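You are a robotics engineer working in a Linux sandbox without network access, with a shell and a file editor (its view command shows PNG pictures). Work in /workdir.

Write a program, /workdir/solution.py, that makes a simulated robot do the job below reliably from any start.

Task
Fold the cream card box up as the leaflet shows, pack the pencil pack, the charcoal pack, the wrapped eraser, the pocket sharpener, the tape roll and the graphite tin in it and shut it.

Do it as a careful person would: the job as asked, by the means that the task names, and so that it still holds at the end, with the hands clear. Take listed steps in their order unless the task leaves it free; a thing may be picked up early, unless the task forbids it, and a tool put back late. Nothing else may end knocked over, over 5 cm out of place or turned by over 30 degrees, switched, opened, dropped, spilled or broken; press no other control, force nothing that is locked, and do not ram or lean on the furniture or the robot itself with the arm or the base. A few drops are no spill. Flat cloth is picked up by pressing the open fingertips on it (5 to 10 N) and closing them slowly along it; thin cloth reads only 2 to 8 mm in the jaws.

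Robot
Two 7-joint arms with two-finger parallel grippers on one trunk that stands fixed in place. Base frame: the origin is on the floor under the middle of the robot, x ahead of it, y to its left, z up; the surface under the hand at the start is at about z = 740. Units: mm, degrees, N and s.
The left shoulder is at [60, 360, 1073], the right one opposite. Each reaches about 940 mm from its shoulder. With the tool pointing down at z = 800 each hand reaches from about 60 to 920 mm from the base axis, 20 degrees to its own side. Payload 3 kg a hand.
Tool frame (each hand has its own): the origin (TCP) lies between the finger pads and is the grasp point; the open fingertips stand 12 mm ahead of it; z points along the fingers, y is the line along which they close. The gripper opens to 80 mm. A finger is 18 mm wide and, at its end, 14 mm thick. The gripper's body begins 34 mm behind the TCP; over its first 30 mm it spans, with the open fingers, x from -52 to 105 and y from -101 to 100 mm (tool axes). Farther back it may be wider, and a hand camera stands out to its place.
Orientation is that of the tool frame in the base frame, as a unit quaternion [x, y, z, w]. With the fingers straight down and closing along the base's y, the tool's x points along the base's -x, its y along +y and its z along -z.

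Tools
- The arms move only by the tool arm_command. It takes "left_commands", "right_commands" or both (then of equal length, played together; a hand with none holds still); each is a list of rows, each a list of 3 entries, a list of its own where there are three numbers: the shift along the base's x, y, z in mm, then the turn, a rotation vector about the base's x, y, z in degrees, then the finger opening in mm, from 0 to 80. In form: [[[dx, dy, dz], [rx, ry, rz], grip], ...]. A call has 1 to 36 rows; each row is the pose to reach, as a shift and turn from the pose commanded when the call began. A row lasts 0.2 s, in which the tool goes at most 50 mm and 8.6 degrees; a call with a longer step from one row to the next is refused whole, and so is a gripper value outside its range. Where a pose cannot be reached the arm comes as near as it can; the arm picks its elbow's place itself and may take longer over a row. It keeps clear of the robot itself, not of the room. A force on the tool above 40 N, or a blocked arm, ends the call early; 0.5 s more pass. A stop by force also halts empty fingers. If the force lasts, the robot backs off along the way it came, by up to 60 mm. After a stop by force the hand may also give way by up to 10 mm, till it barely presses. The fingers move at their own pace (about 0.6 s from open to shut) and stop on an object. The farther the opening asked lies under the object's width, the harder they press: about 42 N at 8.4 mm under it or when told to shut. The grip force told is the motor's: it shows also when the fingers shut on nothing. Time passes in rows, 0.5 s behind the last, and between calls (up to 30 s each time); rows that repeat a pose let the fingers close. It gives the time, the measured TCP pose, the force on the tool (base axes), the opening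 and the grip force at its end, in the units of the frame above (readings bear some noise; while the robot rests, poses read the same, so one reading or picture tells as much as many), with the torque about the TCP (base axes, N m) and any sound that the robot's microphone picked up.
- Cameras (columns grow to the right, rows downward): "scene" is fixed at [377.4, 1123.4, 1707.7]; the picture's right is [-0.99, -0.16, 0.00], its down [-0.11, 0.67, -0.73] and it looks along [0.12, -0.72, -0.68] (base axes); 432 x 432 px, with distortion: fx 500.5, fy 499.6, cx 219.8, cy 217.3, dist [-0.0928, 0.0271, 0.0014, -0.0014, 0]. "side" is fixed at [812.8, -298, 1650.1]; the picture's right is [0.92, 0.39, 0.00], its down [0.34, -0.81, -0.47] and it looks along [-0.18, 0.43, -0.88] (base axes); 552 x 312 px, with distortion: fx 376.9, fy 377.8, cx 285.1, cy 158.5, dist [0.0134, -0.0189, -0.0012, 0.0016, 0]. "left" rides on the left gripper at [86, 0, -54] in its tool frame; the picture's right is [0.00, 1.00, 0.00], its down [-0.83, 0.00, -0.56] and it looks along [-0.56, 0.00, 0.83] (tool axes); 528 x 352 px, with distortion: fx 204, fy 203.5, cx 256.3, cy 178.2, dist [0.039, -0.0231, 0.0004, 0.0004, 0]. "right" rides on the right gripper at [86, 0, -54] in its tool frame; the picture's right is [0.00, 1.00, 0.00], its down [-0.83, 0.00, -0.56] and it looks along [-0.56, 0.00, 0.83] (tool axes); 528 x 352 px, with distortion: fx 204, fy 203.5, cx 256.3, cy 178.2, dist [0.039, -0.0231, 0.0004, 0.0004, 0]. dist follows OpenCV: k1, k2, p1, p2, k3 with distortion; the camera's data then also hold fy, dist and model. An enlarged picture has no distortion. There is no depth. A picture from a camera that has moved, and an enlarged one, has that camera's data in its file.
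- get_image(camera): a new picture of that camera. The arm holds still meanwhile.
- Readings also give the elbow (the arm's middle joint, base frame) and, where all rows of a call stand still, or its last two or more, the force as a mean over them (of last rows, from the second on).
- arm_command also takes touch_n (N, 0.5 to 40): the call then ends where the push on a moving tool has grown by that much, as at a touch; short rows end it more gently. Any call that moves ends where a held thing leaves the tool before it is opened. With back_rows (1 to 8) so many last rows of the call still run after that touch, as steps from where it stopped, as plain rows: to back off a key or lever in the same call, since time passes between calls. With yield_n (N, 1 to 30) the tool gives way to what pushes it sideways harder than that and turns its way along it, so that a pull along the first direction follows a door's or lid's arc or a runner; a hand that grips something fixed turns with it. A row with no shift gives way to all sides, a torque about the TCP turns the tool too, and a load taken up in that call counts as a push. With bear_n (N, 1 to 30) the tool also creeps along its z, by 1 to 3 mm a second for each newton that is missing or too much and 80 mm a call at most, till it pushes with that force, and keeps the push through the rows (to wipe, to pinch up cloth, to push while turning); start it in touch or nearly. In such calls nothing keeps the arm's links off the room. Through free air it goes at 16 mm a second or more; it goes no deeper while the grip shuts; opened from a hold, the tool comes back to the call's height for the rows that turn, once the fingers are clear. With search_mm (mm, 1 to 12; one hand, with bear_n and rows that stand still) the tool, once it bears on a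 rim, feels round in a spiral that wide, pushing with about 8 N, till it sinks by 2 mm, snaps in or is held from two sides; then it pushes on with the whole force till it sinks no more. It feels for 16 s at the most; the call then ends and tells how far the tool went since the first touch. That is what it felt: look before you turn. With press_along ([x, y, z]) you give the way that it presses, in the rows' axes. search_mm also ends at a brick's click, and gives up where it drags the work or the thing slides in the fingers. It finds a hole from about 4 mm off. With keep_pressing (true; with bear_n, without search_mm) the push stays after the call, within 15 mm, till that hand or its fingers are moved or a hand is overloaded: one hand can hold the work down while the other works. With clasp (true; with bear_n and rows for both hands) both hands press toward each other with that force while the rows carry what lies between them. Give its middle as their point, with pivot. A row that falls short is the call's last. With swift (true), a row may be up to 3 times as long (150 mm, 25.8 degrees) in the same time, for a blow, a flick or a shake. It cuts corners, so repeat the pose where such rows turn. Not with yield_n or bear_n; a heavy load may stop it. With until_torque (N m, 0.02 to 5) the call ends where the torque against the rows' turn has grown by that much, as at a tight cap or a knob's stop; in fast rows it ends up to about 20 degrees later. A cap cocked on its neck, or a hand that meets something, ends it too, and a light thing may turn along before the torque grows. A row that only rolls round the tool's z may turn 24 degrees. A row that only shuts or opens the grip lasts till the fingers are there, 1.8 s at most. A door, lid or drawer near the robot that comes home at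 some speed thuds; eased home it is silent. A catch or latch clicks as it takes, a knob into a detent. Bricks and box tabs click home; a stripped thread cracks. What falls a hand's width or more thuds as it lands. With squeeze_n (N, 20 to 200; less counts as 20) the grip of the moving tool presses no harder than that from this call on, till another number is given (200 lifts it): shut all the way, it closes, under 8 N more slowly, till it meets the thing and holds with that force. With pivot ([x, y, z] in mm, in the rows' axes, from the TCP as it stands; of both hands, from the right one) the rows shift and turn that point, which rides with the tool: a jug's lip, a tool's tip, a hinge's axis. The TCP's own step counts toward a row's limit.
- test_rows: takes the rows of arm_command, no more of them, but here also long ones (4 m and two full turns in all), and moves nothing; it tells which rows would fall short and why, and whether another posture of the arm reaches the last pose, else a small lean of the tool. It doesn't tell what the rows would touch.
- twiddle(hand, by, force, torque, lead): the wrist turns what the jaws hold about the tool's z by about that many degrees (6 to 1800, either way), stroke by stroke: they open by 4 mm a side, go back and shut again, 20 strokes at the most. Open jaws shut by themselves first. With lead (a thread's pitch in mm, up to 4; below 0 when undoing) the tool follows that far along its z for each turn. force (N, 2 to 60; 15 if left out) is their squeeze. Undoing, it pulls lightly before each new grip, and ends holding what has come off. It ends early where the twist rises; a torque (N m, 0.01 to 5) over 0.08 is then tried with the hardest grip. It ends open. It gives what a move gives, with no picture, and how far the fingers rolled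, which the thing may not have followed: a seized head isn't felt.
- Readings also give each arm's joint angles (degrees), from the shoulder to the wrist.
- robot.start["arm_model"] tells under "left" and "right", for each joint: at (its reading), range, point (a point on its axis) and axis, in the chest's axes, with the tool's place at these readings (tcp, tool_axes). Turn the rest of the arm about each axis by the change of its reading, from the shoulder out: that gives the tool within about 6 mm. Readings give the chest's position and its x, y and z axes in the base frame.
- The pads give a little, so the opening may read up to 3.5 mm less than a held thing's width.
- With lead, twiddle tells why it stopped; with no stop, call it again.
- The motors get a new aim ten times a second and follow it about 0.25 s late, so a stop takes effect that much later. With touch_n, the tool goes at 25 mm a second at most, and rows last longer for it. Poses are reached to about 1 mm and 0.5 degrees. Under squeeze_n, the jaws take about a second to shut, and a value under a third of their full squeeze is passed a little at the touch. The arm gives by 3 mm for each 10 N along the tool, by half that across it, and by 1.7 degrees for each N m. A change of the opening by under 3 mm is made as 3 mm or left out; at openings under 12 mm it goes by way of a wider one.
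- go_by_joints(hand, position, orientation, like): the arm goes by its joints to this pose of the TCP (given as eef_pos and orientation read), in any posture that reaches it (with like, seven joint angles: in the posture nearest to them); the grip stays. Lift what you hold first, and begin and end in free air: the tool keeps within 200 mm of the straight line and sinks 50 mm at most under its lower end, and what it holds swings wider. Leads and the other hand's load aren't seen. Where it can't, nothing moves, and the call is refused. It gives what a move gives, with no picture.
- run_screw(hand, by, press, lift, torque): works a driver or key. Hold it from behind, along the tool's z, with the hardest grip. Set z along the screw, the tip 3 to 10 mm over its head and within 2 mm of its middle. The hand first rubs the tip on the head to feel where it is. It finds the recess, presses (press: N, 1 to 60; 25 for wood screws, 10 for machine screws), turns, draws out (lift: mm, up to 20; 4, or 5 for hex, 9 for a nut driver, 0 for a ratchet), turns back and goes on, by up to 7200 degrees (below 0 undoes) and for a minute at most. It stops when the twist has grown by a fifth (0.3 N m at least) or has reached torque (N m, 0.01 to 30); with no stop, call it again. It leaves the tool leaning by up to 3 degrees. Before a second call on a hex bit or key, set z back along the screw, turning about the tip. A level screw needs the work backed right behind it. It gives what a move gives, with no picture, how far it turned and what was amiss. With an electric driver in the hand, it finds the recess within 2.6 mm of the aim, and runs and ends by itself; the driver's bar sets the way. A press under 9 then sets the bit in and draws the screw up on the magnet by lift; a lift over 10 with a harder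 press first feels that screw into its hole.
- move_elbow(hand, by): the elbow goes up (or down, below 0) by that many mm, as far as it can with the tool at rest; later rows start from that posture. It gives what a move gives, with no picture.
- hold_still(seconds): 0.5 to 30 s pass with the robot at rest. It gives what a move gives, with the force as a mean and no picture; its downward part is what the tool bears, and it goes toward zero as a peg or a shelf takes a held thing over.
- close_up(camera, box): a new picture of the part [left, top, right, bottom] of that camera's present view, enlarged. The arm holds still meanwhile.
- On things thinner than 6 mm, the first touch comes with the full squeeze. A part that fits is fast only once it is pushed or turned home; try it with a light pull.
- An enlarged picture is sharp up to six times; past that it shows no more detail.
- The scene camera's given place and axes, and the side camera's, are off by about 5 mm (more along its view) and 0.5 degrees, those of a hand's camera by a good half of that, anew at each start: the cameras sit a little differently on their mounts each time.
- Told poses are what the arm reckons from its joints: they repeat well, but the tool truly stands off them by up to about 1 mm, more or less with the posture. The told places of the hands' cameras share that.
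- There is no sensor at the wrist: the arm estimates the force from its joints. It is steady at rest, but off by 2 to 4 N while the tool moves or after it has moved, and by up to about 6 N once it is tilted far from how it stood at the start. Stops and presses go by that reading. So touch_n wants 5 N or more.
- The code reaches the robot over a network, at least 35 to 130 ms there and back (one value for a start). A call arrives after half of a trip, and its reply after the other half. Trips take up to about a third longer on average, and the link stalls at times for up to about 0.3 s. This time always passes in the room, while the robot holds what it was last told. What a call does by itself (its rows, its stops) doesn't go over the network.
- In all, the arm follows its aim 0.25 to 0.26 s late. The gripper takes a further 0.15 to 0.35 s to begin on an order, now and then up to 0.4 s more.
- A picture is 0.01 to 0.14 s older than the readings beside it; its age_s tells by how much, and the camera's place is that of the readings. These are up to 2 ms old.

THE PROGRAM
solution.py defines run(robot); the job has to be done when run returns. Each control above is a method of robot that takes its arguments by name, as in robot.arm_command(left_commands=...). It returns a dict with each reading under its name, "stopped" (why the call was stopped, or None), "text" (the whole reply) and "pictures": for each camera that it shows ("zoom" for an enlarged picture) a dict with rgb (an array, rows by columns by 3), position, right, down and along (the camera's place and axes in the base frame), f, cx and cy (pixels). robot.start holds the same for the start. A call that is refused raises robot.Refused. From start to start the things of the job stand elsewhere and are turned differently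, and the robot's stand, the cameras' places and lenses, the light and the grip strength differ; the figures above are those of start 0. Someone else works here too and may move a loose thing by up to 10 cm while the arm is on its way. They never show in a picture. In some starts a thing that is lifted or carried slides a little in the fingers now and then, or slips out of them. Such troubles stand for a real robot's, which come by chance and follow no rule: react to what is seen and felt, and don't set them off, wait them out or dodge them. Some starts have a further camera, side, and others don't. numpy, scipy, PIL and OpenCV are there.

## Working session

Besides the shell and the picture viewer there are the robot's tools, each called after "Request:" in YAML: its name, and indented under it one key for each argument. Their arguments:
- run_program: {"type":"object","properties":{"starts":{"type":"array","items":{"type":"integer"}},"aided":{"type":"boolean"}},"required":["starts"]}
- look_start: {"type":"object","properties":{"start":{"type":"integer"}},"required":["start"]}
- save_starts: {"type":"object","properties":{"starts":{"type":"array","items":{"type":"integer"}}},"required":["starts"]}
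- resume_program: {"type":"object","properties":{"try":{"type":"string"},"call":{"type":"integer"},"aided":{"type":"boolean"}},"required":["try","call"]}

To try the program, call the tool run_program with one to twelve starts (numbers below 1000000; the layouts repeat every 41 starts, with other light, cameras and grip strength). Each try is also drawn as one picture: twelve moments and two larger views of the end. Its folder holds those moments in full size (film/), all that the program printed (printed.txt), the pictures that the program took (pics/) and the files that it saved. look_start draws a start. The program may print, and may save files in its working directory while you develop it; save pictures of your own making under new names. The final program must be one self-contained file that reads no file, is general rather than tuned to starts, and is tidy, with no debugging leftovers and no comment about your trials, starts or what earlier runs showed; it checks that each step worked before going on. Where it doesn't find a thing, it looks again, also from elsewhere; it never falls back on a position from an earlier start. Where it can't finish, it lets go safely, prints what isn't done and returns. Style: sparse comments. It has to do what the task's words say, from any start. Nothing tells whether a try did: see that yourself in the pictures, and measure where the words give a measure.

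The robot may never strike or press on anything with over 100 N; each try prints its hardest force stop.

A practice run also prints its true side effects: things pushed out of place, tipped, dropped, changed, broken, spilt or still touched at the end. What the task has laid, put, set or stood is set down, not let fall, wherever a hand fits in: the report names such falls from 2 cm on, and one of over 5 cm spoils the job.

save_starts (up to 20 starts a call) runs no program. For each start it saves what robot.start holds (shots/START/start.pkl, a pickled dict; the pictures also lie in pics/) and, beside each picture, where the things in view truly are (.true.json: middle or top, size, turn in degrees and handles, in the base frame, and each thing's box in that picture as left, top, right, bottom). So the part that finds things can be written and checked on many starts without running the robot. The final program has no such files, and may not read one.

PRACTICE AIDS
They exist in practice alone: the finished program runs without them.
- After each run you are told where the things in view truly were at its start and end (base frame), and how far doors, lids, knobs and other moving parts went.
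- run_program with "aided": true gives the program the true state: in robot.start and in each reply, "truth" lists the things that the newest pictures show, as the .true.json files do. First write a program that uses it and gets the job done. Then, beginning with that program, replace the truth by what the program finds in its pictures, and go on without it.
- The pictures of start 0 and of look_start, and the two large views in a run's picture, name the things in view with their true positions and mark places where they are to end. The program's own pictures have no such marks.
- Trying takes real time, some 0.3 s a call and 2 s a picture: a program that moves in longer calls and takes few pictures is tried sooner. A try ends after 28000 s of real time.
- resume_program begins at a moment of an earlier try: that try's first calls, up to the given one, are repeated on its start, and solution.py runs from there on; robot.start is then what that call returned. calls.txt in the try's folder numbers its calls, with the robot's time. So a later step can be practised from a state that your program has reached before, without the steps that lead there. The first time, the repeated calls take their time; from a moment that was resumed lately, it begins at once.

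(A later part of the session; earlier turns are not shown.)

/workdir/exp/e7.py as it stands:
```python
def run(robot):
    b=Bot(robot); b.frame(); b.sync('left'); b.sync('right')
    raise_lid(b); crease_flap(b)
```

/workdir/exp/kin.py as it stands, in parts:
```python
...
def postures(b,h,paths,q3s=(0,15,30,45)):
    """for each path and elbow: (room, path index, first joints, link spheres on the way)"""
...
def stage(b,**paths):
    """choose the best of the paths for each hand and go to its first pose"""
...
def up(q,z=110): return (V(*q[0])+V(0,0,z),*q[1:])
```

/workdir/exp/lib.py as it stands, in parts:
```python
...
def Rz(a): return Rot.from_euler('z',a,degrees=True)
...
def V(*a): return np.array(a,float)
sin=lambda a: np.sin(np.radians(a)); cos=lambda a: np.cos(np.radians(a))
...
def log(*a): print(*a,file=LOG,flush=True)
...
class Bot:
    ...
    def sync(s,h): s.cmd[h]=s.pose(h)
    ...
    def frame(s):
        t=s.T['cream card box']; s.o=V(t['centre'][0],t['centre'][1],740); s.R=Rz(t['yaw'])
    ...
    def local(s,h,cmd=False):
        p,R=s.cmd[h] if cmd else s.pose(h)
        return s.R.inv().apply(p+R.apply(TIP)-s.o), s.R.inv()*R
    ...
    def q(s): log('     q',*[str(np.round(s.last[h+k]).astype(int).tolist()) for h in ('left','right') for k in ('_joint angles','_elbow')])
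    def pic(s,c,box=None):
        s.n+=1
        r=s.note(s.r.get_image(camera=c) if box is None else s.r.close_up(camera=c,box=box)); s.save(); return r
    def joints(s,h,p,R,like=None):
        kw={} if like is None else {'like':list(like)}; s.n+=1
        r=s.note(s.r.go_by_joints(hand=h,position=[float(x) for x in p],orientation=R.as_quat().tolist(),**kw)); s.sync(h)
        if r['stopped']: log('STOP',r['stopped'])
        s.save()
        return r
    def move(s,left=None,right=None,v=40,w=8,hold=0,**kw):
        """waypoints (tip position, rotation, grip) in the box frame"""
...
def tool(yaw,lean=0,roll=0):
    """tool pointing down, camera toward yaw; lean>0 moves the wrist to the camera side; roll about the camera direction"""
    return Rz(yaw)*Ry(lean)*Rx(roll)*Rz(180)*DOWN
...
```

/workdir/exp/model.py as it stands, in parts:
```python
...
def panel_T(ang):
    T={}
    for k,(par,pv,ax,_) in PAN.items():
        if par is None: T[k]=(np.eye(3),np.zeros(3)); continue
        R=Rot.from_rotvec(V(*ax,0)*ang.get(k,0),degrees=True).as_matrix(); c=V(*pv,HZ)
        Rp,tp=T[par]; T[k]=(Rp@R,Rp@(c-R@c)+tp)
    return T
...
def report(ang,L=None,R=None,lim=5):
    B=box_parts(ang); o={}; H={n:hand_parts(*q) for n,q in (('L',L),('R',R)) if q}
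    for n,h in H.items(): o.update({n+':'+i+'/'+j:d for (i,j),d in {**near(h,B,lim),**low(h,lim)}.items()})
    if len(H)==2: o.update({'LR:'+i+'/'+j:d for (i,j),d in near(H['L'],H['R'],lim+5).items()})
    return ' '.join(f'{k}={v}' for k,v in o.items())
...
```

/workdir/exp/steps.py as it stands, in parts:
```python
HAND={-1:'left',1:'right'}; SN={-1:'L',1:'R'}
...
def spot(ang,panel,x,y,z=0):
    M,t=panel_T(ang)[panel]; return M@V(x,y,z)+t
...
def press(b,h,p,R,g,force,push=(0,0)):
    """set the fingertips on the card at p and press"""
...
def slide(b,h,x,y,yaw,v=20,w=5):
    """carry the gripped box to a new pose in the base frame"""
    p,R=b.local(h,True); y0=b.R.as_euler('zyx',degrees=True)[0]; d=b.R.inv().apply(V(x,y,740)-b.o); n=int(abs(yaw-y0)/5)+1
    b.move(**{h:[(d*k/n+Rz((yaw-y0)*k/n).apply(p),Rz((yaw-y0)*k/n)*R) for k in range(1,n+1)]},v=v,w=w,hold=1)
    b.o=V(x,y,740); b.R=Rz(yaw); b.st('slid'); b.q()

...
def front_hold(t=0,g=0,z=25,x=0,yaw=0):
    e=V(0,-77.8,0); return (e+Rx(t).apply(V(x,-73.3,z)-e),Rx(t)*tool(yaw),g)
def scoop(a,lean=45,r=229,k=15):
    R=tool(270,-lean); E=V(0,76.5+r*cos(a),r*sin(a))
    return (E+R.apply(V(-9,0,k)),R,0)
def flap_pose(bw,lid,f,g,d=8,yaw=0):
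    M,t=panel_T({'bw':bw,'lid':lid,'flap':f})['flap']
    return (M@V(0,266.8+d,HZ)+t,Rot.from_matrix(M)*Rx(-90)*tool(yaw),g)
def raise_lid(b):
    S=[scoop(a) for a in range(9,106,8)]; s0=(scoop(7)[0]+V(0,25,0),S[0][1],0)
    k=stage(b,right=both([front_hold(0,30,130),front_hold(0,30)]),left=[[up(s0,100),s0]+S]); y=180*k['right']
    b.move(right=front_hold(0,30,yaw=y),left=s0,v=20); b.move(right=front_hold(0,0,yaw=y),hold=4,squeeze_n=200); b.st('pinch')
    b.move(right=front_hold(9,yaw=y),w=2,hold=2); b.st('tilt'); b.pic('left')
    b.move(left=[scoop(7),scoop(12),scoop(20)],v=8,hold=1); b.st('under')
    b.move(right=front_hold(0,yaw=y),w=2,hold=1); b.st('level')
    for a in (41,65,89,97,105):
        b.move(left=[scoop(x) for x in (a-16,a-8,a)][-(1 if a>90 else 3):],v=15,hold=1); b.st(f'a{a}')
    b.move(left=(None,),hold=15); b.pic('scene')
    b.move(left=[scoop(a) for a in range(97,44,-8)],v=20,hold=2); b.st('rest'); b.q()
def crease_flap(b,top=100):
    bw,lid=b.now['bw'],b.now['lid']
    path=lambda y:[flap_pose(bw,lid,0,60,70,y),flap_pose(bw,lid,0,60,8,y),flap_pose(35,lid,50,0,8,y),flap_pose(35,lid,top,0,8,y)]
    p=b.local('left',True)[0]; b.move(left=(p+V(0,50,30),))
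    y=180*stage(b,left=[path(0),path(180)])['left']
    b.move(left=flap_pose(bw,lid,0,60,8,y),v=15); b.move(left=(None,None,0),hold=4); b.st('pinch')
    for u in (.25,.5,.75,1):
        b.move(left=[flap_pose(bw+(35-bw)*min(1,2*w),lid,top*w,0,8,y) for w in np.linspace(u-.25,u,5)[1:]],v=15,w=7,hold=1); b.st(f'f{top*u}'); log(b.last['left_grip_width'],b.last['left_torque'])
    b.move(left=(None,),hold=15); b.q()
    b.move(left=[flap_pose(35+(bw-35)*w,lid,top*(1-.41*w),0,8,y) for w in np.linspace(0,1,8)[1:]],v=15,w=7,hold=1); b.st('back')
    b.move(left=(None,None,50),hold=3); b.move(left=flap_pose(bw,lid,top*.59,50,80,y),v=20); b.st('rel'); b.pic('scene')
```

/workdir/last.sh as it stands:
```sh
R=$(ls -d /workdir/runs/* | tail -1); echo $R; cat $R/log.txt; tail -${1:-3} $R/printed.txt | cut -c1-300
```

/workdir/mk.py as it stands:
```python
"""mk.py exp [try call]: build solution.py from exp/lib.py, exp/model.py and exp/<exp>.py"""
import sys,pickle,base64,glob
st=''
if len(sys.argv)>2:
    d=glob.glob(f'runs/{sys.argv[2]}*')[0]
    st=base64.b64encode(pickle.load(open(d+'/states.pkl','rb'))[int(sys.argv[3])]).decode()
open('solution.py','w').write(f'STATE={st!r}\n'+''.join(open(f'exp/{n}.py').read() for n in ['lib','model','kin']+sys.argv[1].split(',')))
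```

```bash
cd /workdir && cat off.py && cat > t_.py <<'E'
from off import *
base={'Rs':90,'Ls':90,'RF':90,'LF':90,'RB':88,'LB':88,'fw':90,'wt':81,'iw':99}
for y in (0,180):
  for a in (97,105):
    print(y,a,report({**base,'bw':a},L=scoop(a),R=front_hold(0,9,yaw=y)))
for y in (0,180):
 for fy in (0,180):
  for bw in (35,20,10):
    for f in (100,120):
      print(y,fy,bw,f,report({**base,'bw':bw,'lid':0,'flap':f},L=flap_pose(bw,0,f,3,8,fy),R=front_hold(0,9,yaw=y)))
E
python3 t_.py
```

```text
"""offline import of the experiment library"""
import sys
STATE=''
for n in ['lib','model','kin','steps']:
    exec(open(f'/workdir/exp/{n}.py').read().replace("open('log.txt','w')","sys.stdout").replace("open('replies.txt','w')","None"))
0 97 L:f+/flap=-0.6 L:f-/flap=-0.6 R:f+/fw=-0.0 R:f+/wt=1.3 R:f-/wt=1.0 R:f-/iw=-0.2
0 105 L:f+/flap=-1.1 L:f-/flap=-1.1 R:pilot/lid=1.9 R:pilot/flap=-0.4 R:f+/fw=-0.0 R:f+/wt=1.3 R:f-/wt=1.0 R:f-/iw=-0.2 LR:f+/pilot=2.9 LR:f-/pilot=2.9
180 97 L:f+/flap=-0.6 L:f-/flap=-0.6 R:f+/wt=1.0 R:f+/iw=-0.2 R:f-/fw=-0.0 R:f-/wt=1.3
180 105 L:f+/flap=-1.1 L:f-/flap=-1.1 R:cable/lid=-1.2 R:f+/wt=1.0 R:f+/iw=-0.2 R:f-/fw=-0.0 R:f-/wt=1.3
0 0 35 100 L:f+/lid=3.8 L:f+/flap=0.2 L:f-/flap=0.2 R:f+/fw=-0.0 R:f+/wt=1.3 R:f-/wt=1.0 R:f-/iw=-0.2
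0 0 35 120 L:body/lid=-0.5 L:f+/lid=-1.1 L:f+/flap=0.2 L:f-/flap=0.2 R:f+/fw=-0.0 R:f+/wt=1.3 R:f-/wt=1.0 R:f-/iw=-0.2 LR:wrist/body=6.8 LR:wrist/wrist=-27.4 LR:wrist/pilot=-31.7
0 0 20 100 L:f+/lid=3.8 L:f+/flap=0.2 L:f-/flap=0.2 R:f+/fw=-0.0 R:f+/wt=1.3 R:f-/wt=1.0 R:f-/iw=-0.2
0 0 20 120 L:body/lid=-0.5 L:f+/lid=-1.1 L:f+/flap=0.2 L:f-/flap=0.2 R:f+/fw=-0.0 R:f+/wt=1.3 R:f-/wt=1.0 R:f-/iw=-0.2 LR:wrist/pilot=5.6
0 0 10 100 L:f+/lid=3.8 L:f+/flap=0.2 L:f-/flap=0.2 R:f+/fw=-0.0 R:f+/wt=1.3 R:f-/wt=1.0 R:f-/iw=-0.2
0 0 10 120 L:body/lid=-0.5 L:f+/lid=-1.1 L:f+/flap=0.2 L:f-/flap=0.2 R:f+/fw=-0.0 R:f+/wt=1.3 R:f-/wt=1.0 R:f-/iw=-0.2
0 180 35 100 L:f+/flap=0.2 L:f-/lid=3.8 L:f-/flap=0.2 R:f+/fw=-0.0 R:f+/wt=1.3 R:f-/wt=1.0 R:f-/iw=-0.2
0 180 35 120 L:body/lid=-0.5 L:f+/flap=0.2 L:f-/lid=-1.1 L:f-/flap=0.2 R:f+/fw=-0.0 R:f+/wt=1.3 R:f-/wt=1.0 R:f-/iw=-0.2 LR:wrist/body=6.8 LR:wrist/wrist=-27.4 LR:wrist/pilot=-31.7 LR:pilot/body=1.4
0 180 20 100 L:f+/flap=0.2 L:f-/lid=3.8 L:f-/flap=0.2 R:f+/fw=-0.0 R:f+/wt=1.3 R:f-/wt=1.0 R:f-/iw=-0.2
0 180 20 120 L:body/lid=-0.5 L:f+/flap=0.2 L:f-/lid=-1.1 L:f-/flap=0.2 R:f+/fw=-0.0 R:f+/wt=1.3 R:f-/wt=1.0 R:f-/iw=-0.2 LR:wrist/pilot=5.6
0 180 10 100 L:f+/flap=0.2 L:f-/lid=3.8 L:f-/flap=0.2 R:f+/fw=-0.0 R:f+/wt=1.3 R:f-/wt=1.0 R:f-/iw=-0.2
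0 180 10 120 L:body/lid=-0.5 L:f+/flap=0.2 L:f-/lid=-1.1 L:f-/flap=0.2 R:f+/fw=-0.0 R:f+/wt=1.3 R:f-/wt=1.0 R:f-/iw=-0.2
180 0 35 100 L:f+/lid=3.8 L:f+/flap=0.2 L:f-/flap=0.2 R:f+/wt=1.0 R:f+/iw=-0.2 R:f-/fw=-0.0 R:f-/wt=1.3
180 0 35 120 L:body/lid=-0.5 L:f+/lid=-1.1 L:f+/flap=0.2 L:f-/flap=0.2 R:f+/wt=1.0 R:f+/iw=-0.2 R:f-/fw=-0.0 R:f-/wt=1.3 LR:wrist/body=6.8 LR:wrist/wrist=-27.4 LR:wrist/cable=-11.7
180 0 20 100 L:f+/lid=3.8 L:f+/flap=0.2 L:f-/flap=0.2 R:f+/wt=1.0 R:f+/iw=-0.2 R:f-/fw=-0.0 R:f-/wt=1.3
180 0 20 120 L:body/lid=-0.5 L:f+/lid=-1.1 L:f+/flap=0.2 L:f-/flap=0.2 R:f+/wt=1.0 R:f+/iw=-0.2 R:f-/fw=-0.0 R:f-/wt=1.3
180 0 10 100 L:f+/lid=3.8 L:f+/flap=0.2 L:f-/flap=0.2 R:f+/wt=1.0 R:f+/iw=-0.2 R:f-/fw=-0.0 R:f-/wt=1.3
180 0 10 120 L:body/lid=-0.5 L:f+/lid=-1.1 L:f+/flap=0.2 L:f-/flap=0.2 R:f+/wt=1.0 R:f+/iw=-0.2 R:f-/fw=-0.0 R:f-/wt=1.3
180 180 35 100 L:f+/flap=0.2 L:f-/lid=3.8 L:f-/flap=0.2 R:f+/wt=1.0 R:f+/iw=-0.2 R:f-/fw=-0.0 R:f-/wt=1.3 LR:pilot/cable=2.8
180 180 35 120 L:body/lid=-0.5 L:f+/flap=0.2 L:f-/lid=-1.1 L:f-/flap=0.2 R:f+/wt=1.0 R:f+/iw=-0.2 R:f-/fw=-0.0 R:f-/wt=1.3 LR:wrist/body=6.8 LR:wrist/wrist=-27.4 LR:wrist/cable=-11.7 LR:pilot/body=1.4 LR:pilot/cable=7.3
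180 180 20 100 L:f+/flap=0.2 L:f-/lid=3.8 L:f-/flap=0.2 R:f+/wt=1.0 R:f+/iw=-0.2 R:f-/fw=-0.0 R:f-/wt=1.3
180 180 20 120 L:body/lid=-0.5 L:f+/flap=0.2 L:f-/lid=-1.1 L:f-/flap=0.2 R:f+/wt=1.0 R:f+/iw=-0.2 R:f-/fw=-0.0 R:f-/wt=1.3
180 180 10 100 L:f+/flap=0.2 L:f-/lid=3.8 L:f-/flap=0.2 R:f+/wt=1.0 R:f+/iw=-0.2 R:f-/fw=-0.0 R:f-/wt=1.3
180 180 10 120 L:body/lid=-0.5 L:f+/flap=0.2 L:f-/lid=-1.1 L:f-/flap=0.2 R:f+/wt=1.0 R:f+/iw=-0.2 R:f-/fw=-0.0 R:f-/wt=1.3
```

```bash
cd /workdir
python3 - <<'E'
s=open('exp/steps.py').read()
s=s.replace("for a in (41,65,89,97,105):","for a in (41,65,89,97):").replace("range(9,106,8)","range(9,98,8)").replace("range(97,44,-8)","range(89,36,-8)")
s=s.replace("flap_pose(35,","flap_pose(24,").replace("bw+(35-bw)","bw+(24-bw)").replace("35+(bw-35)","24+(bw-24)")
open('exp/steps.py','w').write(s)
E
python3 mk.py steps,e7 048 221
```

```text
(no output)
```

Request:
resume_program:
  try: "048_start2"
  call: 221
  aided: true

```text
start 2: the program crashed; ended at 472 s after 16 calls; force stops 0; side effects: set box front is still touched; set box inner is still touched; set box flap is still touched; picture: runs/049_start2/film.png
truly, at the start (base frame, mm): cream card box middle [540.0, 159.0, 741.0], turned -94.0 degrees; pencil pack middle [459.0, -186.0, 753.0], turned 105.0 degrees; cream card box inside top [542.0, 159.0, 743.0], turned -94.0 degrees; charcoal pack middle [521.0, -179.0, 753.0], turned 105.0 degrees; wrapped eraser middle [590.0, -200.0, 753.0], turned 105.0 degrees; pocket sharpener middle [565.0, -108.0, 755.0], turned 105.0 degrees; tape roll middle [652.0, -184.0, 754.0], turned 105.0 degrees; graphite tin middle [627.0, -91.0, 754.0], turned 105.0 degrees; cream card box back wall middle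 [640.0, 152.0, 741.0], turned to -0.0 degrees (shut 90.0, open 0.0); goods tray middle [551.0, -161.0, 746.0], turned 105.0 degrees; cream card box lid middle [735.0, 147.0, 741.0], turned to 0.0 degrees (shut 90.0, open 0.0); cream card box left back ear middle [647.0, 277.0, 741.0], turned to 0.0 degrees (shut 90.0, open 0.0); cream card box right back ear middle [632.0, 28.0, 741.0], turned to 0.0 degrees (shut 90.0, open 0.0); cream card box left side middle [548.0, 284.0, 741.0], turned to 0.0 degrees (shut 90.0, open 0.0); cream card box right side middle [532.0, 34.0, 741.0], turned to 0.0 degrees (shut 90.0, open 0.0); cream card box left lid wing middle [745.0, 261.0, 741.0], turned to 0.0 degrees (shut 90.0, open 0.0)
truly, at the end (base frame, mm): cream card box middle [500.0, 150.0, 742.0], turned -15.0 degrees; pencil pack middle [513.0, 194.0, 752.0], turned 165.0 degrees; cream card box inside top [501.0, 151.0, 743.0], turned -15.0 degrees; charcoal pack middle [513.0, 194.0, 769.0], turned 164.0 degrees; wrapped eraser middle [454.0, 121.0, 751.0], turned 164.0 degrees; pocket sharpener middle [528.0, 102.0, 753.0], turned 165.0 degrees; tape roll middle [466.0, 161.0, 752.0], turned 164.0 degrees; graphite tin middle [539.0, 143.0, 753.0], turned 165.0 degrees; cream card box inner wall middle [482.0, 82.0, 767.0], turned to 100.1 degrees (shut 90.0, open 0.0); cream card box wall top middle [481.0, 79.0, 789.0], turned to 80.4 degrees (shut 90.0, open 0.0); cream card box front wall middle [480.0, 76.0, 765.0], turned to 89.6 degrees (shut 90.0, open 0.0); cream card box lid flap middle [561.0, 374.0, 881.0], turned to 1.5 degrees (shut 90.0, open 0.0); cream card box right front ear middle [551.0, 60.0, 765.0], turned to 89.6 degrees (shut 90.0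, open 0.0); cream card box lid middle [544.0, 309.0, 820.0], turned to 0.2 degrees (shut 90.0, open 0.0); cream card box right side middle [598.0, 123.0, 765.0], turned to 90.1 degrees (shut 90.0, open 0.0); cream card box left side middle [402.0, 176.0, 765.0], turned to 90.1 degrees (shut 90.0, open 0.0)
truly, parts that move: cream card box back wall turns from 90 (shut) to 0 (open) degrees: -0 at the start, -0.2 to 90.5 on the way, 90.5 at the end; cream card box lid turns from 90 (shut) to 0 (open) degrees: 0 at the start, -0.3 to 13.9 on the way, 0.2 at the end; cream card box left back ear turns from 90 (shut) to 0 (open) degrees: 0 at the start, 0 to 86.1 on the way, 86.1 at the end; cream card box right back ear turns from 90 (shut) to 0 (open) degrees: 0 at the start, 0 to 85.9 on the way, 85.9 at the end; cream card box left side turns from 90 (shut) to 0 (open) degrees: 0 at the start, 0 to 90.1 on the way, 90.1 at the end; cream card box right side turns from 90 (shut) to 0 (open) degrees: 0 at the start, 0 to 90.1 on the way, 90.1 at the end; cream card box left lid wing turns from 90 (shut) to 0 (open) degrees: 0 at the start, 0 to 0.2 on the way, 0.1 at the end; cream card box wall top turns from 90 (shut) to 0 (open) degrees: 80.5 at the start, 79.9 to 80.6 on the way, 80.4 at the end
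Traceback (most recent call last):
  File "solution.py", line 418, in run
    raise_lid(b); crease_flap(b)
                  ~~~~~~~~~~~^^^
  File "solution.py", line 406, in crease_flap
    bw,lid=b.now['bw'],b.now['lid']
           ~~~~~^^^^^^
KeyError: 'bw'
```

```bash
cd /workdir && sh last.sh | cut -c1-260
```

```text
/workdir/runs/049_start2
     stage room 39 31 gap 68 0 0 [-37.  33.  15. 109.  28.  72.  37.] [  32.   26.   15.  114.  -10.   41. -112.]
226 pinch      L[  0.4 324.2  11.5][ 1.6 -0.9  1.3] R[  0.2 -73.6  24.4][ 0.9  0.6 -0.7] box[0. 0. 1.]-0/0 iw=99.9 wt=80.6 fw=89.7 Rs=90.1 Ls=90.1 RB=85.9
227 tilt       L[  0.5 324.1  11.5][ 1.6 -0.9  1.3] R[  0.6 -78.   24.9][ 0.1  0.6 -0.1] box[ 0.5 -1.9 12. ]-0/8 iw=100.3 wt=80.2 fw=89.6 Rs=90.1 Ls=90.1 lid=-0.3 RB=85.9
229 under      L[ -0.2 288.3  62.2][2.5 3.  0.7] R[  0.5 -79.   24.6][ 0.7 -1.7  0.3] box[ 0.8 -2.9 11. ]-0/7 iw=100.3 wt=80.1 fw=89.6 lid=4.5 Rs=90.1 Ls=90.1 Lw=0.2
230 level      L[ -0.2 287.2  61.5][2.  0.1 0.2] R[ -0.1 -74.   24.5][1.1 0.1 0.6] box[0. 0. 2.]-0/0 iw=100.0 wt=80.5 fw=90.0 flap=1.4 lid=10.0 Rs=90.1 Ls=90.1
231 a41        L[  0.1 244.4 133.2][ 2.   0.2 -0.7] R[ -0.  -74.   24.5][ 1.1 -0.3  0.5] box[0. 0. 3.]-0/1 iw=100.0 wt=80.5 fw=90.4 flap=2.3 lid=13.9 Rs=90.1 Ls=90.1
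232 a65        L[ -0.7 168.9 190.7][ 1.6  1.3 -0.8] R[  0.  -74.1  24.5][ 1.  -0.3  0.7] box[0. 0. 2.]-0/0 iw=100.0 wt=80.5 fw=89.6 flap=2.3 lid=13.3 Rs=90.1 Ls=90.1
233 a89        L[  0.3  76.1 212. ][2.  0.4 0.4] R[  0.1 -74.   24.5][ 1.1 -0.2  0.9] box[0. 0. 2.]-0/0 iw=100.0 wt=80.5 fw=89.6 flap=2.3 lid=11.4 Rs=90.1 Ls=90.1
234 a97        L[ -0.2  44.6 210.6][2.8 0.  0.6] R[  0.  -74.1  24.5][ 1.3 -0.6  0.9] box[0. 0. 2.]-0/0 iw=100.0 wt=80.5 fw=89.6 flap=2.3 lid=12.4 Rs=90.1 Ls=90.1 bw=90.5
237 rest       L[  0.4 244.3 133. ][ 1.8 -1.5  0.8] R[  0.  -73.8  24.4][ 1.2 -0.5  1.8] box[0. 0. 2.]-0/0 iw=100.1 wt=80.4 fw=89.6 flap=1.5 lid=0.2 Rs=90.1 Ls=90.1
     q [-33, 24, 18, 120, 34, 67, 38] [242, 448, 1330] [33, 38, 13, 113, -16, 30, -108] [266, -204, 1272]
    bw,lid=b.now['bw'],b.now['lid']
           ~~~~~^^^^^^
KeyError: 'bw'
```

View /workdir/runs/049_start2/film.png

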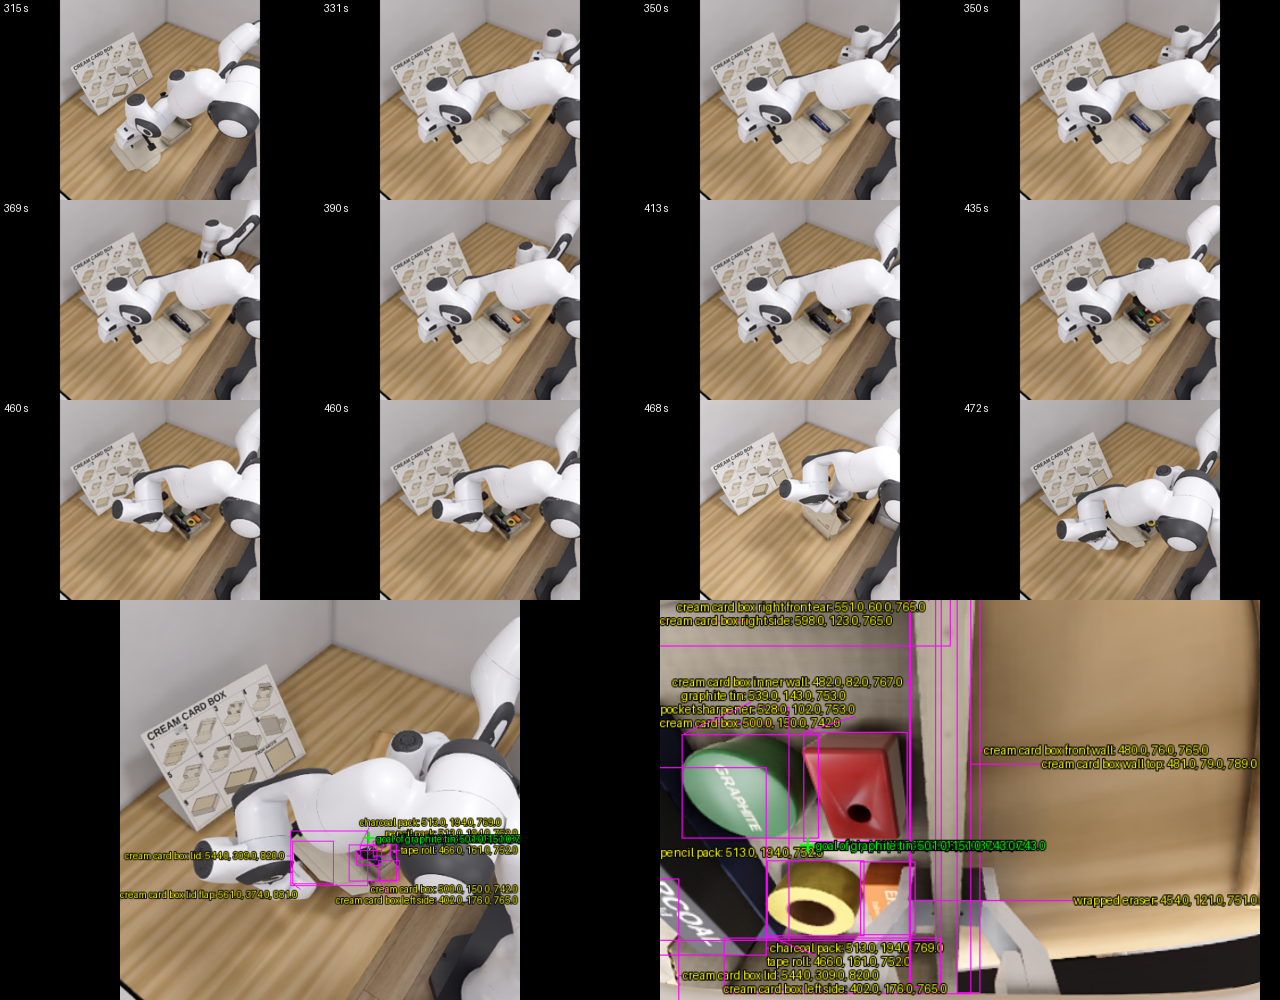

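```bash
cd /workdir && python3 - <<'E'
s=open('exp/steps.py').read()
s=s.replace("""    bw,lid=b.now['bw'],b.now['lid']
""","")
s=s.replace("""    p=b.local('left',True)[0]; b.move(left=(p+V(0,50,30),))
""","""    p=b.local('left',True)[0]; b.move(left=[(p+V(0,25,-10),),(p+V(0,60,30),)],hold=3); b.pic('left'); b.st('free'); bw,lid=lid_state(b)
""")
s+='''
def lid_state(b):
    """true back wall and lid angles"""
    c=b.R.inv().apply(V(*b.T['cream card box lid']['centre'])-b.o); lid=b.T['cream card box lid']['now']
    A=np.arange(-10,100,.2); bw=A[np.argmin([np.linalg.norm((spot({'bw':a,'lid':lid},'lid',0,195.2,HZ)-c)[1:]) for a in A])]
    log('     lid state',round(bw,1),lid,c); return bw,lid
'''
s=s.replace("b.st(f'f{top*u}');","b.st(f'f{top*u}'); lid_state(b);").replace("b.st('rel'); b.pic('scene')","b.pic('left'); b.st('rel'); lid_state(b)")
open('exp/steps.py','w').write(s)
s=open('exp/e7.py').read().replace("b.frame(); b.sync('left'); b.sync('right')","pass").replace("raise_lid(b); ","")
open('exp/e7.py','w').write(s)
E
python3 mk.py steps,e7 049 237
```

```text
(no output)
```

Request:
resume_program:
  try: "049_start2"
  call: 237
  aided: true

```text
start 2: the program ran to its end; ended at 498 s after 15 calls; force stops 0; side effects: set box front is still touched; set box inner is still touched; picture: runs/050_start2/film.png
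truly, at the start (base frame, mm): cream card box middle [540.0, 159.0, 741.0], turned -94.0 degrees; pencil pack middle [459.0, -186.0, 753.0], turned 105.0 degrees; cream card box inside top [542.0, 159.0, 743.0], turned -94.0 degrees; charcoal pack middle [521.0, -179.0, 753.0], turned 105.0 degrees; wrapped eraser middle [590.0, -200.0, 753.0], turned 105.0 degrees; pocket sharpener middle [565.0, -108.0, 755.0], turned 105.0 degrees; tape roll middle [652.0, -184.0, 754.0], turned 105.0 degrees; graphite tin middle [627.0, -91.0, 754.0], turned 105.0 degrees; cream card box back wall middle [640.0, 152.0, 741.0], turned to -0.0 degrees (shut 90.0, open 0.0); goods tray middle [551.0, -161.0, 746.0], turned 105.0 degrees; cream card box lid middle [735.0, 147.0, 741.0], turned to 0.0 degrees (shut 90.0, open 0.0); cream card box left back ear middle [647.0, 277.0, 741.0], turned to 0.0 degrees (shut 90.0, open 0.0); cream card box right back ear middle [632.0, 28.0, 741.0], turned to 0.0 degrees (shut 90.0, open 0.0); cream card box left side middle [548.0, 284.0, 741.0], turned to 0.0 degrees (shut 90.0, open 0.0); cream card box right side middle [532.0, 34.0, 741.0], turned to 0.0 degrees (shut 90.0, open 0.0); cream card box left lid wing middle [745.0, 261.0, 741.0], turned to 0.0 degrees (shut 90.0, open 0.0)
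truly, at the end (base frame, mm): cream card box middle [501.0, 149.0, 742.0], turned -15.0 degrees; pencil pack middle [513.0, 194.0, 752.0], turned 165.0 degrees; cream card box inside top [501.0, 151.0, 743.0], turned -15.0 degrees; charcoal pack middle [513.0, 193.0, 769.0], turned 165.0 degrees; wrapped eraser middle [454.0, 120.0, 751.0], turned 165.0 degrees; pocket sharpener middle [528.0, 101.0, 753.0], turned 165.0 degrees; tape roll middle [466.0, 161.0, 752.0], turned 165.0 degrees; graphite tin middle [539.0, 143.0, 753.0], turned 165.0 degrees; cream card box inner wall middle [482.0, 82.0, 767.0], turned to 100.8 degrees (shut 90.0, open 0.0); cream card box wall top middle [482.0, 79.0, 789.0], turned to 79.6 degrees (shut 90.0, open 0.0); cream card box front wall middle [481.0, 75.0, 765.0], turned to 89.8 degrees (shut 90.0, open 0.0); cream card box right front ear middle [551.0, 60.0, 765.0], turned to 89.6 degrees (shut 90.0, open 0.0); cream card box lid flap middle [558.0, 363.0, 882.0], turned to 56.0 degrees (shut 90.0, open 0.0); cream card box right side middle [599.0, 123.0, 765.0], turned to 90.1 degrees (shut 90.0, open 0.0); cream card box left side middle [403.0, 176.0, 765.0], turned to 90.1 degrees (shut 90.0, open 0.0); cream card box lid middle [544.0, 312.0, 817.0], turned to 0.1 degrees (shut 90.0, open 0.0)
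truly, parts that move: cream card box back wall turns from 90 (shut) to 0 (open) degrees: -0 at the start, -0 to 90.5 on the way, 90.5 at the end; cream card box lid turns from 90 (shut) to 0 (open) degrees: 0 at the start, -0.3 to 13.9 on the way, 0.1 at the end; cream card box left back ear turns from 90 (shut) to 0 (open) degrees: 0 at the start, 0 to 86.3 on the way, 86.3 at the end; cream card box right back ear turns from 90 (shut) to 0 (open) degrees: 0 at the start, 0 to 86.2 on the way, 86.2 at the end; cream card box left side turns from 90 (shut) to 0 (open) degrees: 0 at the start, 0 to 90.1 on the way, 90.1 at the end; cream card box right side turns from 90 (shut) to 0 (open) degrees: 0 at the start, 0 to 90.1 on the way, 90.1 at the end; cream card box left lid wing turns from 90 (shut) to 0 (open) degrees: 0 at the start, 0 to 0.2 on the way, 0.1 at the end; cream card box wall top turns from 90 (shut) to 0 (open) degrees: 79.9 at the start, 79.6 to 80.6 on the way, 79.6 at the end
```

```bash
cd /workdir && sh last.sh | cut -c1-260
```

```text
/workdir/runs/050_start2
239 free       L[  0.3 304.7 163.3][ 1.8 -0.6  0.7] R[ -0.1 -73.8  24.5][ 1.4 -1.1  1.6] box[0. 0. 2.]-0/0 iw=100.1 wt=80.3 fw=89.6 RF=89.6 LF=89.6 flap=1.5 Rs=90.1 Ls=90.1
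     lid state 41.6 0.2 [  1.3 165.   80. ]
     stage room 31 99 gap 30 1 None [-34.  23.  15. 114.  34.  76. -51.] [  33.   38.   13.  113.  -16.   30. -108.]
243 pinch      L[ -0.  224.7 133.4][2.1 0.  0.1] R[ -0.  -73.9  24.4][ 0.4 -0.5  2.2] box[0. 0. 2.]-0/0 iw=100.3 wt=80.2 fw=89.6 RF=89.6 LF=89.6 lid=-0.2 Rs=90.1
244 f25.0      L[  0.3 240.6 112.2][ 1.  -0.7  2.9] R[  0.  -73.9  24.4][-0.   0.8  0.8] box[0. 0. 2.]-0/0 flap=23.5 iw=100.3 wt=80.1 fw=89.6 RF=89.6 LF=89.6 lid=0.4 Rs=90.1
     lid state 32.6 0.4 [  1.4 176.4  66. ]
2.7 [0.08, -0.09, -0.11]
245 f50.0      L[  0.2 252.5  87.5][ 0.3 -0.1  1.8] R[  0.1 -74.1  24.5][0.3 1.5 0.3] box[0. 0. 2.]-0/0 flap=49.0 iw=100.4 wt=80.1 fw=89.6 RF=89.6 LF=89.6 lid=0.4 Rs=90.1
     lid state 24.0 0.4 [  1.3 184.6  50. ]
2.7 [0.06, 0.07, -0.21]
246 f75.0      L[  0.7 248.8  87.2][-0.   0.5  1.9] R[  0.5 -74.2  24.5][ 0.1  0.  -0.3] box[ 1.2 -0.7  2. ]-0/0 flap=74.1 iw=100.5 wt=79.9 fw=89.6 RF=89.6 LF=89.6 lid=0.4 Rs=90.1
     lid state 24.0 0.4 [  1.3 184.6  50. ]
2.7 [0.05, 0.2, 0.08]
247 f100       L[  0.4 245.5  86.1][-0.2 -2.6  1.1] R[  0.6 -74.1  24.5][ 1.   1.7 -0.2] box[ 1.2 -0.7  2. ]-0/0 flap=99.5 iw=100.7 wt=79.7 fw=89.6 lid=0.3 RF=89.6 LF=89.6 Rs=90.1
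     lid state 24.0 0.3 [  1.3 184.6  50. ]
2.7 [-0.08, 0.2, -0.28]
     q [25, 20, -22, 136, -56, 33, 40] [234, 312, 1345] [33, 38, 13, 113, -16, 30, -108] [267, -204, 1272]
249 back       L[  0.1 216.5 136.2][0.5 0.4 0.2] R[  0.6 -74.1  24.5][ 0.2 -1.1  0.5] box[ 1.2 -0.7  2. ]-0/0 flap=59.3 iw=100.8 wt=79.6 fw=89.9 RF=89.6 LF=89.6 Rs=90.1
252 rel        L[ -0.5 203.1 206. ][ 0.2 -0.7  0. ] R[  0.7 -74.   24.5][0.2 1.  0.4] box[ 1.2 -0.7  2. ]-0/0 iw=100.8 wt=79.6 fw=89.8 flap=56.0 Rs=90.1 Ls=90.1 RB=86.2
     lid state 39.6 0.1 [  0.6 167.9  77. ]
```

```bash
cd /workdir
cat >> exp/steps.py <<'E'
def wing_pose(m,bw,lid,a,g,r=19,n=0,y=228,tilt=20):
    S=SN[m]+'w'; M,t=panel_T({'bw':bw,'lid':lid,S:a})[S]
    z=V(-m*cos(tilt),-sin(tilt),0); x=V(-m*sin(tilt),cos(tilt),0)
    return (M@V(m*(96.8+r),y,HZ+n)+t,Rot.from_matrix(M@np.c_[x,np.cross(z,x),z]),g)
def wings(b,top=108):
    bw,lid=lid_state(b)
    P=lambda m,*a,**k: wing_pose(m,bw,lid,*a,**k)
    both_=lambda *a,**k: {HAND[m]:P(m,*a,**k) for m in (1,-1)}
    stage(b,**{HAND[m]:[[P(m,20,70,90)]+[P(m,a,0) for a in (12,45,80,top)]+[P(m,0,0,-22)]] for m in (1,-1)}); b.q()
    b.pic('left'); b.pic('right')
    b.move(**both_(12,70),v=15); b.move(left=(None,None,0),right=(None,None,0),hold=4); b.st('pinch')
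    for m in (1,-1):
        b.move(**{HAND[m]:[P(m,a,0) for a in np.linspace(12,top,13)[1:]]},w=8.5,hold=15); b.st('top'); b.q()
        b.move(**{HAND[m]:[P(m,a,0) for a in np.linspace(top,45 if m>0 else 60,9)[1:]]},w=8.5,hold=1); b.st('back')
    b.move(right=[P(1,a,0) for a in (52,60)],w=8.5)
    b.move(left=(None,None,40),right=(None,None,40),hold=3)
    b.move(**both_(60,40,65),v=15); b.st('free'); b.pic('left'); b.pic('right')
def fork(b,g=0):
    bw,lid=lid_state(b)
    both_=lambda *a,**k: {HAND[m]:wing_pose(m,bw,lid,*a,**k) for m in (1,-1)}
    b.move(**both_(30,44,65),v=20); b.move(**both_(0,44,35,n=4),v=20,hold=1); b.st('side'); b.pic('left')
    b.move(**both_(0,44,-5,n=4),v=5,hold=1); b.st('d5'); lid_state(b)
    b.move(**both_(0,26,-5,n=13),v=3,hold=3); b.st('26')
    b.move(**both_(0,26,-22,n=13),v=4,hold=1); b.st('d22')
    b.move(**both_(0,14,-22,n=13),hold=4,squeeze_n=20); b.st('14')
    b.move(**both_(0,g,-22,n=13),hold=18); b.st('shut'); log(b.last['left_grip_width'],b.last['right_grip_width']); b.pic('left')
    b.move(**both_(0,26,-22,n=13),hold=3); b.move(**both_(0,26,40,n=13),v=10); b.pic('left'); b.pic('right'); b.st('out'); lid_state(b); b.pic('scene')
E
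cat >> off.py <<'E'
class Fake(Bot):
    def __init__(s,x,y,yaw): s.o=V(x,y,740); s.R=Rz(yaw)
BOX={'Rs':90,'Ls':90,'RF':90,'LF':90,'RB':88,'LB':88,'fw':90,'wt':81,'iw':99}
E
cat > t_.py <<'E'
from off import *
A={**BOX,'bw':40,'flap':56}
P=lambda m,*a,**k: wing_pose(m,40,0,*a,**k)
for r,l in ((12,12),(108,12),(45,108),(60,60)):
    print(r,l,report({**A,'Rw':r,'Lw':l},L=P(-1,l,3),R=P(1,r,3),lim=15))
print(report({**A,'Rw':60,'Lw':60},L=P(-1,0,44,35,n=4),R=P(1,0,44,35,n=4),lim=35))
print(report({**A,'Rw':160,'Lw':160},L=P(-1,0,14,-22,n=7),R=P(1,0,14,-22,n=7),lim=12))
for xc in (380,450,520):
  for yc in (100,190):
    b=Fake(xc,yc,-90); o={}
    for m in (1,-1):
        o[m]=postures(b,HAND[m],[[P(m,20,70,90)]+[P(m,a,0) for a in (12,45,80,108)]+[P(m,0,0,-22)]],(-30,-15,0,15,30,45))
        print(xc,yc,m,[(round(c[0]),c[2].round().astype(int).tolist()) for c in o[m]][::2])
E
python3 t_.py
```

```text
12 12 L:f+/lid=12.1 L:f+/Lw=0.2 L:f-/lid=12.1 L:f-/Lw=0.2 R:f+/lid=12.1 R:f+/Rw=0.2 R:f-/lid=12.1 R:f-/Rw=0.2
108 12 L:f+/lid=12.1 L:f+/Lw=0.2 L:f-/lid=12.1 L:f-/Lw=0.2 R:f+/lid=12.1 R:f+/Rw=0.2 R:f-/lid=9.0 R:f-/Rw=0.2
45 108 L:f+/lid=9.0 L:f+/Lw=0.2 L:f-/lid=12.1 L:f-/Lw=0.2 R:f+/lid=11.6 R:f+/Rw=0.2 R:f-/lid=11.0 R:f-/Rw=0.2 LR:cable/body=14.5
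60 60 L:f+/lid=11.6 L:f+/Lw=0.2 L:f-/lid=10.6 L:f-/Lw=0.2 R:f+/lid=10.6 R:f+/Rw=0.2 R:f-/lid=11.6 R:f-/Rw=0.2
L:f+/lid=28.2 L:f+/Lw=8.6 L:f-/lid=25.7 L:f-/Lw=25.9 L:body/table=23.2 R:f+/lid=25.7 R:f+/Rw=25.9 R:f-/lid=28.2 R:f-/Rw=8.6 R:body/table=23.2
L:f+/Lw=3.3 L:f-/lid=-1.3 L:f-/flap=11.6 L:f-/Lw=-1.2 R:f+/lid=-1.3 R:f+/flap=11.6 R:f+/Rw=-1.2 R:f-/Rw=3.3
380 100 1 [(-97, [43, 29, -30, 125, 93, 72, 88]), (-106, [14, 25, 0, 126, 85, 61, 88]), (-98, [-14, 29, 30, 126, 75, 50, 90])]
380 100 -1 [(-78, [18, 28, -30, 125, 73, 83, 81]), (-90, [-10, 24, 0, 126, 64, 72, 84]), (-96, [-39, 28, 30, 127, 54, 62, 90])]
380 190 1 [(-102, [52, 32, -30, 120, 101, 68, 92]), (-107, [24, 29, 0, 120, 92, 56, 91]), (-110, [-3, 32, 30, 120, 82, 43, 91])]
380 190 -1 [(-69, [7, 31, -30, 120, 66, 89, 79]), (-63, [-20, 27, 0, 121, 56, 78, 84]), (-76, [-49, 31, 30, 122, 44, 68, 91])]
450 100 1 [(-91, [39, 37, -30, 112, 92, 76, 93]), (-99, [12, 33, 0, 112, 80, 63, 94]), (-103, [-14, 37, 30, 113, 66, 49, 98])]
450 100 -1 [(-71, [17, 37, -30, 111, 76, 87, 86]), (-86, [-9, 33, 0, 112, 64, 74, 90]), (-94, [-36, 37, 30, 114, 49, 63, 97])]
450 190 1 [(-98, [47, 41, -30, 107, 98, 72, 98]), (-105, [21, 36, 0, 106, 86, 58, 97]), (-108, [-4, 41, 30, 107, 71, 44, 100])]
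450 190 -1 [(-60, [7, 40, -30, 105, 70, 93, 84]), (-77, [-18, 36, 0, 107, 56, 80, 89]), (-88, [-45, 39, 30, 109, 41, 69, 97])]
520 100 1 [(-88, [34, 47, -30, 96, 92, 80, 100]), (-96, [11, 42, 0, 96, 76, 65, 101]), (-102, [-13, 47, 30, 98, 57, 51, 106])]
520 100 -1 [(-67, [15, 47, -30, 95, 79, 91, 93]), (-81, [-9, 42, 0, 96, 63, 77, 97]), (-92, [-33, 46, 30, 98, 44, 65, 104])]
520 190 1 [(-98, [41, 50, -30, 91, 97, 75, 104]), (-103, [19, 46, 0, 91, 80, 60, 105]), (-108, [-4, 50, 30, 92, 60, 46, 110])]
520 190 -1 [(-56, [6, 50, -30, 89, 74, 97, 91]), (-73, [-17, 45, 0, 90, 57, 84, 96]), (-87, [-41, 49, 30, 92, 37, 72, 105])]
```

```bash
cd /workdir && python3 - <<'E'
s=open('exp/steps.py').read()
s=s.replace("y=228,tilt=20","y=234,tilt=15").replace("x=V(-m*sin(tilt),cos(tilt),0)","x=-V(-m*sin(tilt),cos(tilt),0)")
open('exp/steps.py','w').write(s)
E
sed -i 's/(380,450,520)/(380,520)/' t_.py; python3 t_.py
```

```text
12 12 L:f+/lid=13.4 L:f+/Lw=0.2 L:f-/lid=13.3 L:f-/Lw=0.2 R:f+/lid=13.3 R:f+/Rw=0.2 R:f-/lid=13.4 R:f-/Rw=0.2
108 12 L:f+/lid=13.4 L:f+/Lw=0.2 L:f-/lid=13.3 L:f-/Lw=0.2 R:f+/lid=9.7 R:f+/Rw=0.2 R:f-/lid=13.4 R:f-/Rw=0.2
45 108 L:f+/lid=13.4 L:f+/Lw=0.2 L:f-/lid=9.7 L:f-/Lw=0.2 R:f+/lid=11.5 R:f+/Rw=0.2 R:f-/lid=12.1 R:f-/Rw=0.2
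60 60 L:f+/lid=11.2 L:f+/Lw=0.2 L:f-/lid=12.9 L:f-/Lw=0.2 R:f+/lid=12.9 R:f+/Rw=0.2 R:f-/lid=11.2 R:f-/Rw=0.2
L:f+/lid=27.2 L:f+/Lw=26.9 L:f-/lid=29.1 L:f-/Lw=9.2 L:body/table=23.7 R:f+/lid=29.1 R:f+/Rw=9.2 R:f-/lid=27.2 R:f-/Rw=26.9 R:body/table=23.7
L:f+/lid=-1.3 L:f+/flap=10.0 L:f+/Lw=-1.2 L:f-/Lw=3.5 R:f+/Rw=3.5 R:f-/lid=-1.3 R:f-/flap=10.0 R:f-/Rw=-1.2
380 100 1 [(-5, [42, 28, -30, 127, 98, 73, -95]), (-16, [14, 25, 0, 127, 90, 61, -96]), (-70, [-14, 28, 30, 127, 82, 50, -95])]
380 100 -1 [(3, [17, 28, -30, 127, 78, 84, -101]), (-5, [-11, 24, 0, 127, 69, 73, -98]), (-52, [-40, 28, 30, 128, 60, 63, -94])]
380 190 1 [(-8, [52, 32, -30, 122, 106, 68, -91]), (21, [24, 28, 0, 121, 98, 56, -94]), (9, [-3, 32, 30, 121, 90, 44, -95])]
380 190 -1 [(8, [7, 31, -30, 121, 70, 90, -103]), (-27, [-21, 27, 0, 122, 60, 79, -98]), (-31, [-50, 31, 30, 123, 49, 68, -92])]
520 100 1 [(27, [35, 46, -30, 98, 97, 79, -83]), (18, [11, 41, 0, 98, 82, 64, -83]), (15, [-14, 46, 30, 99, 64, 50, -79])]
520 100 -1 [(22, [15, 46, -30, 97, 83, 91, -89]), (10, [-9, 41, 0, 98, 68, 76, -86]), (6, [-34, 46, 30, 100, 50, 63, -79])]
520 190 1 [(20, [42, 49, -30, 93, 103, 74, -79]), (25, [19, 45, 0, 93, 86, 59, -80]), (17, [-4, 49, 30, 94, 67, 44, -76])]
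520 190 -1 [(22, [5, 49, -30, 91, 78, 97, -90]), (11, [-17, 45, 0, 92, 61, 83, -86]), (6, [-41, 49, 30, 94, 42, 71, -78])]
```

```bash
cd /workdir && cat > exp/e7.py <<'E'
def run(robot):
    b=Bot(robot)
    b.move(left=(V(-60,330,300),tool(270),50),v=40)
    b.joints('left',V(450,480,1000),tool(180))
    slide(b,'right',520,190,-90)
    b.move(right=(None,None,30),hold=3); b.move(right=up(b.local('right',True),150),v=30); b.pic('right'); b.frame()
    wings(b); fork(b)
E
python3 mk.py steps,e7 050 252
```

```text
(no output)
```

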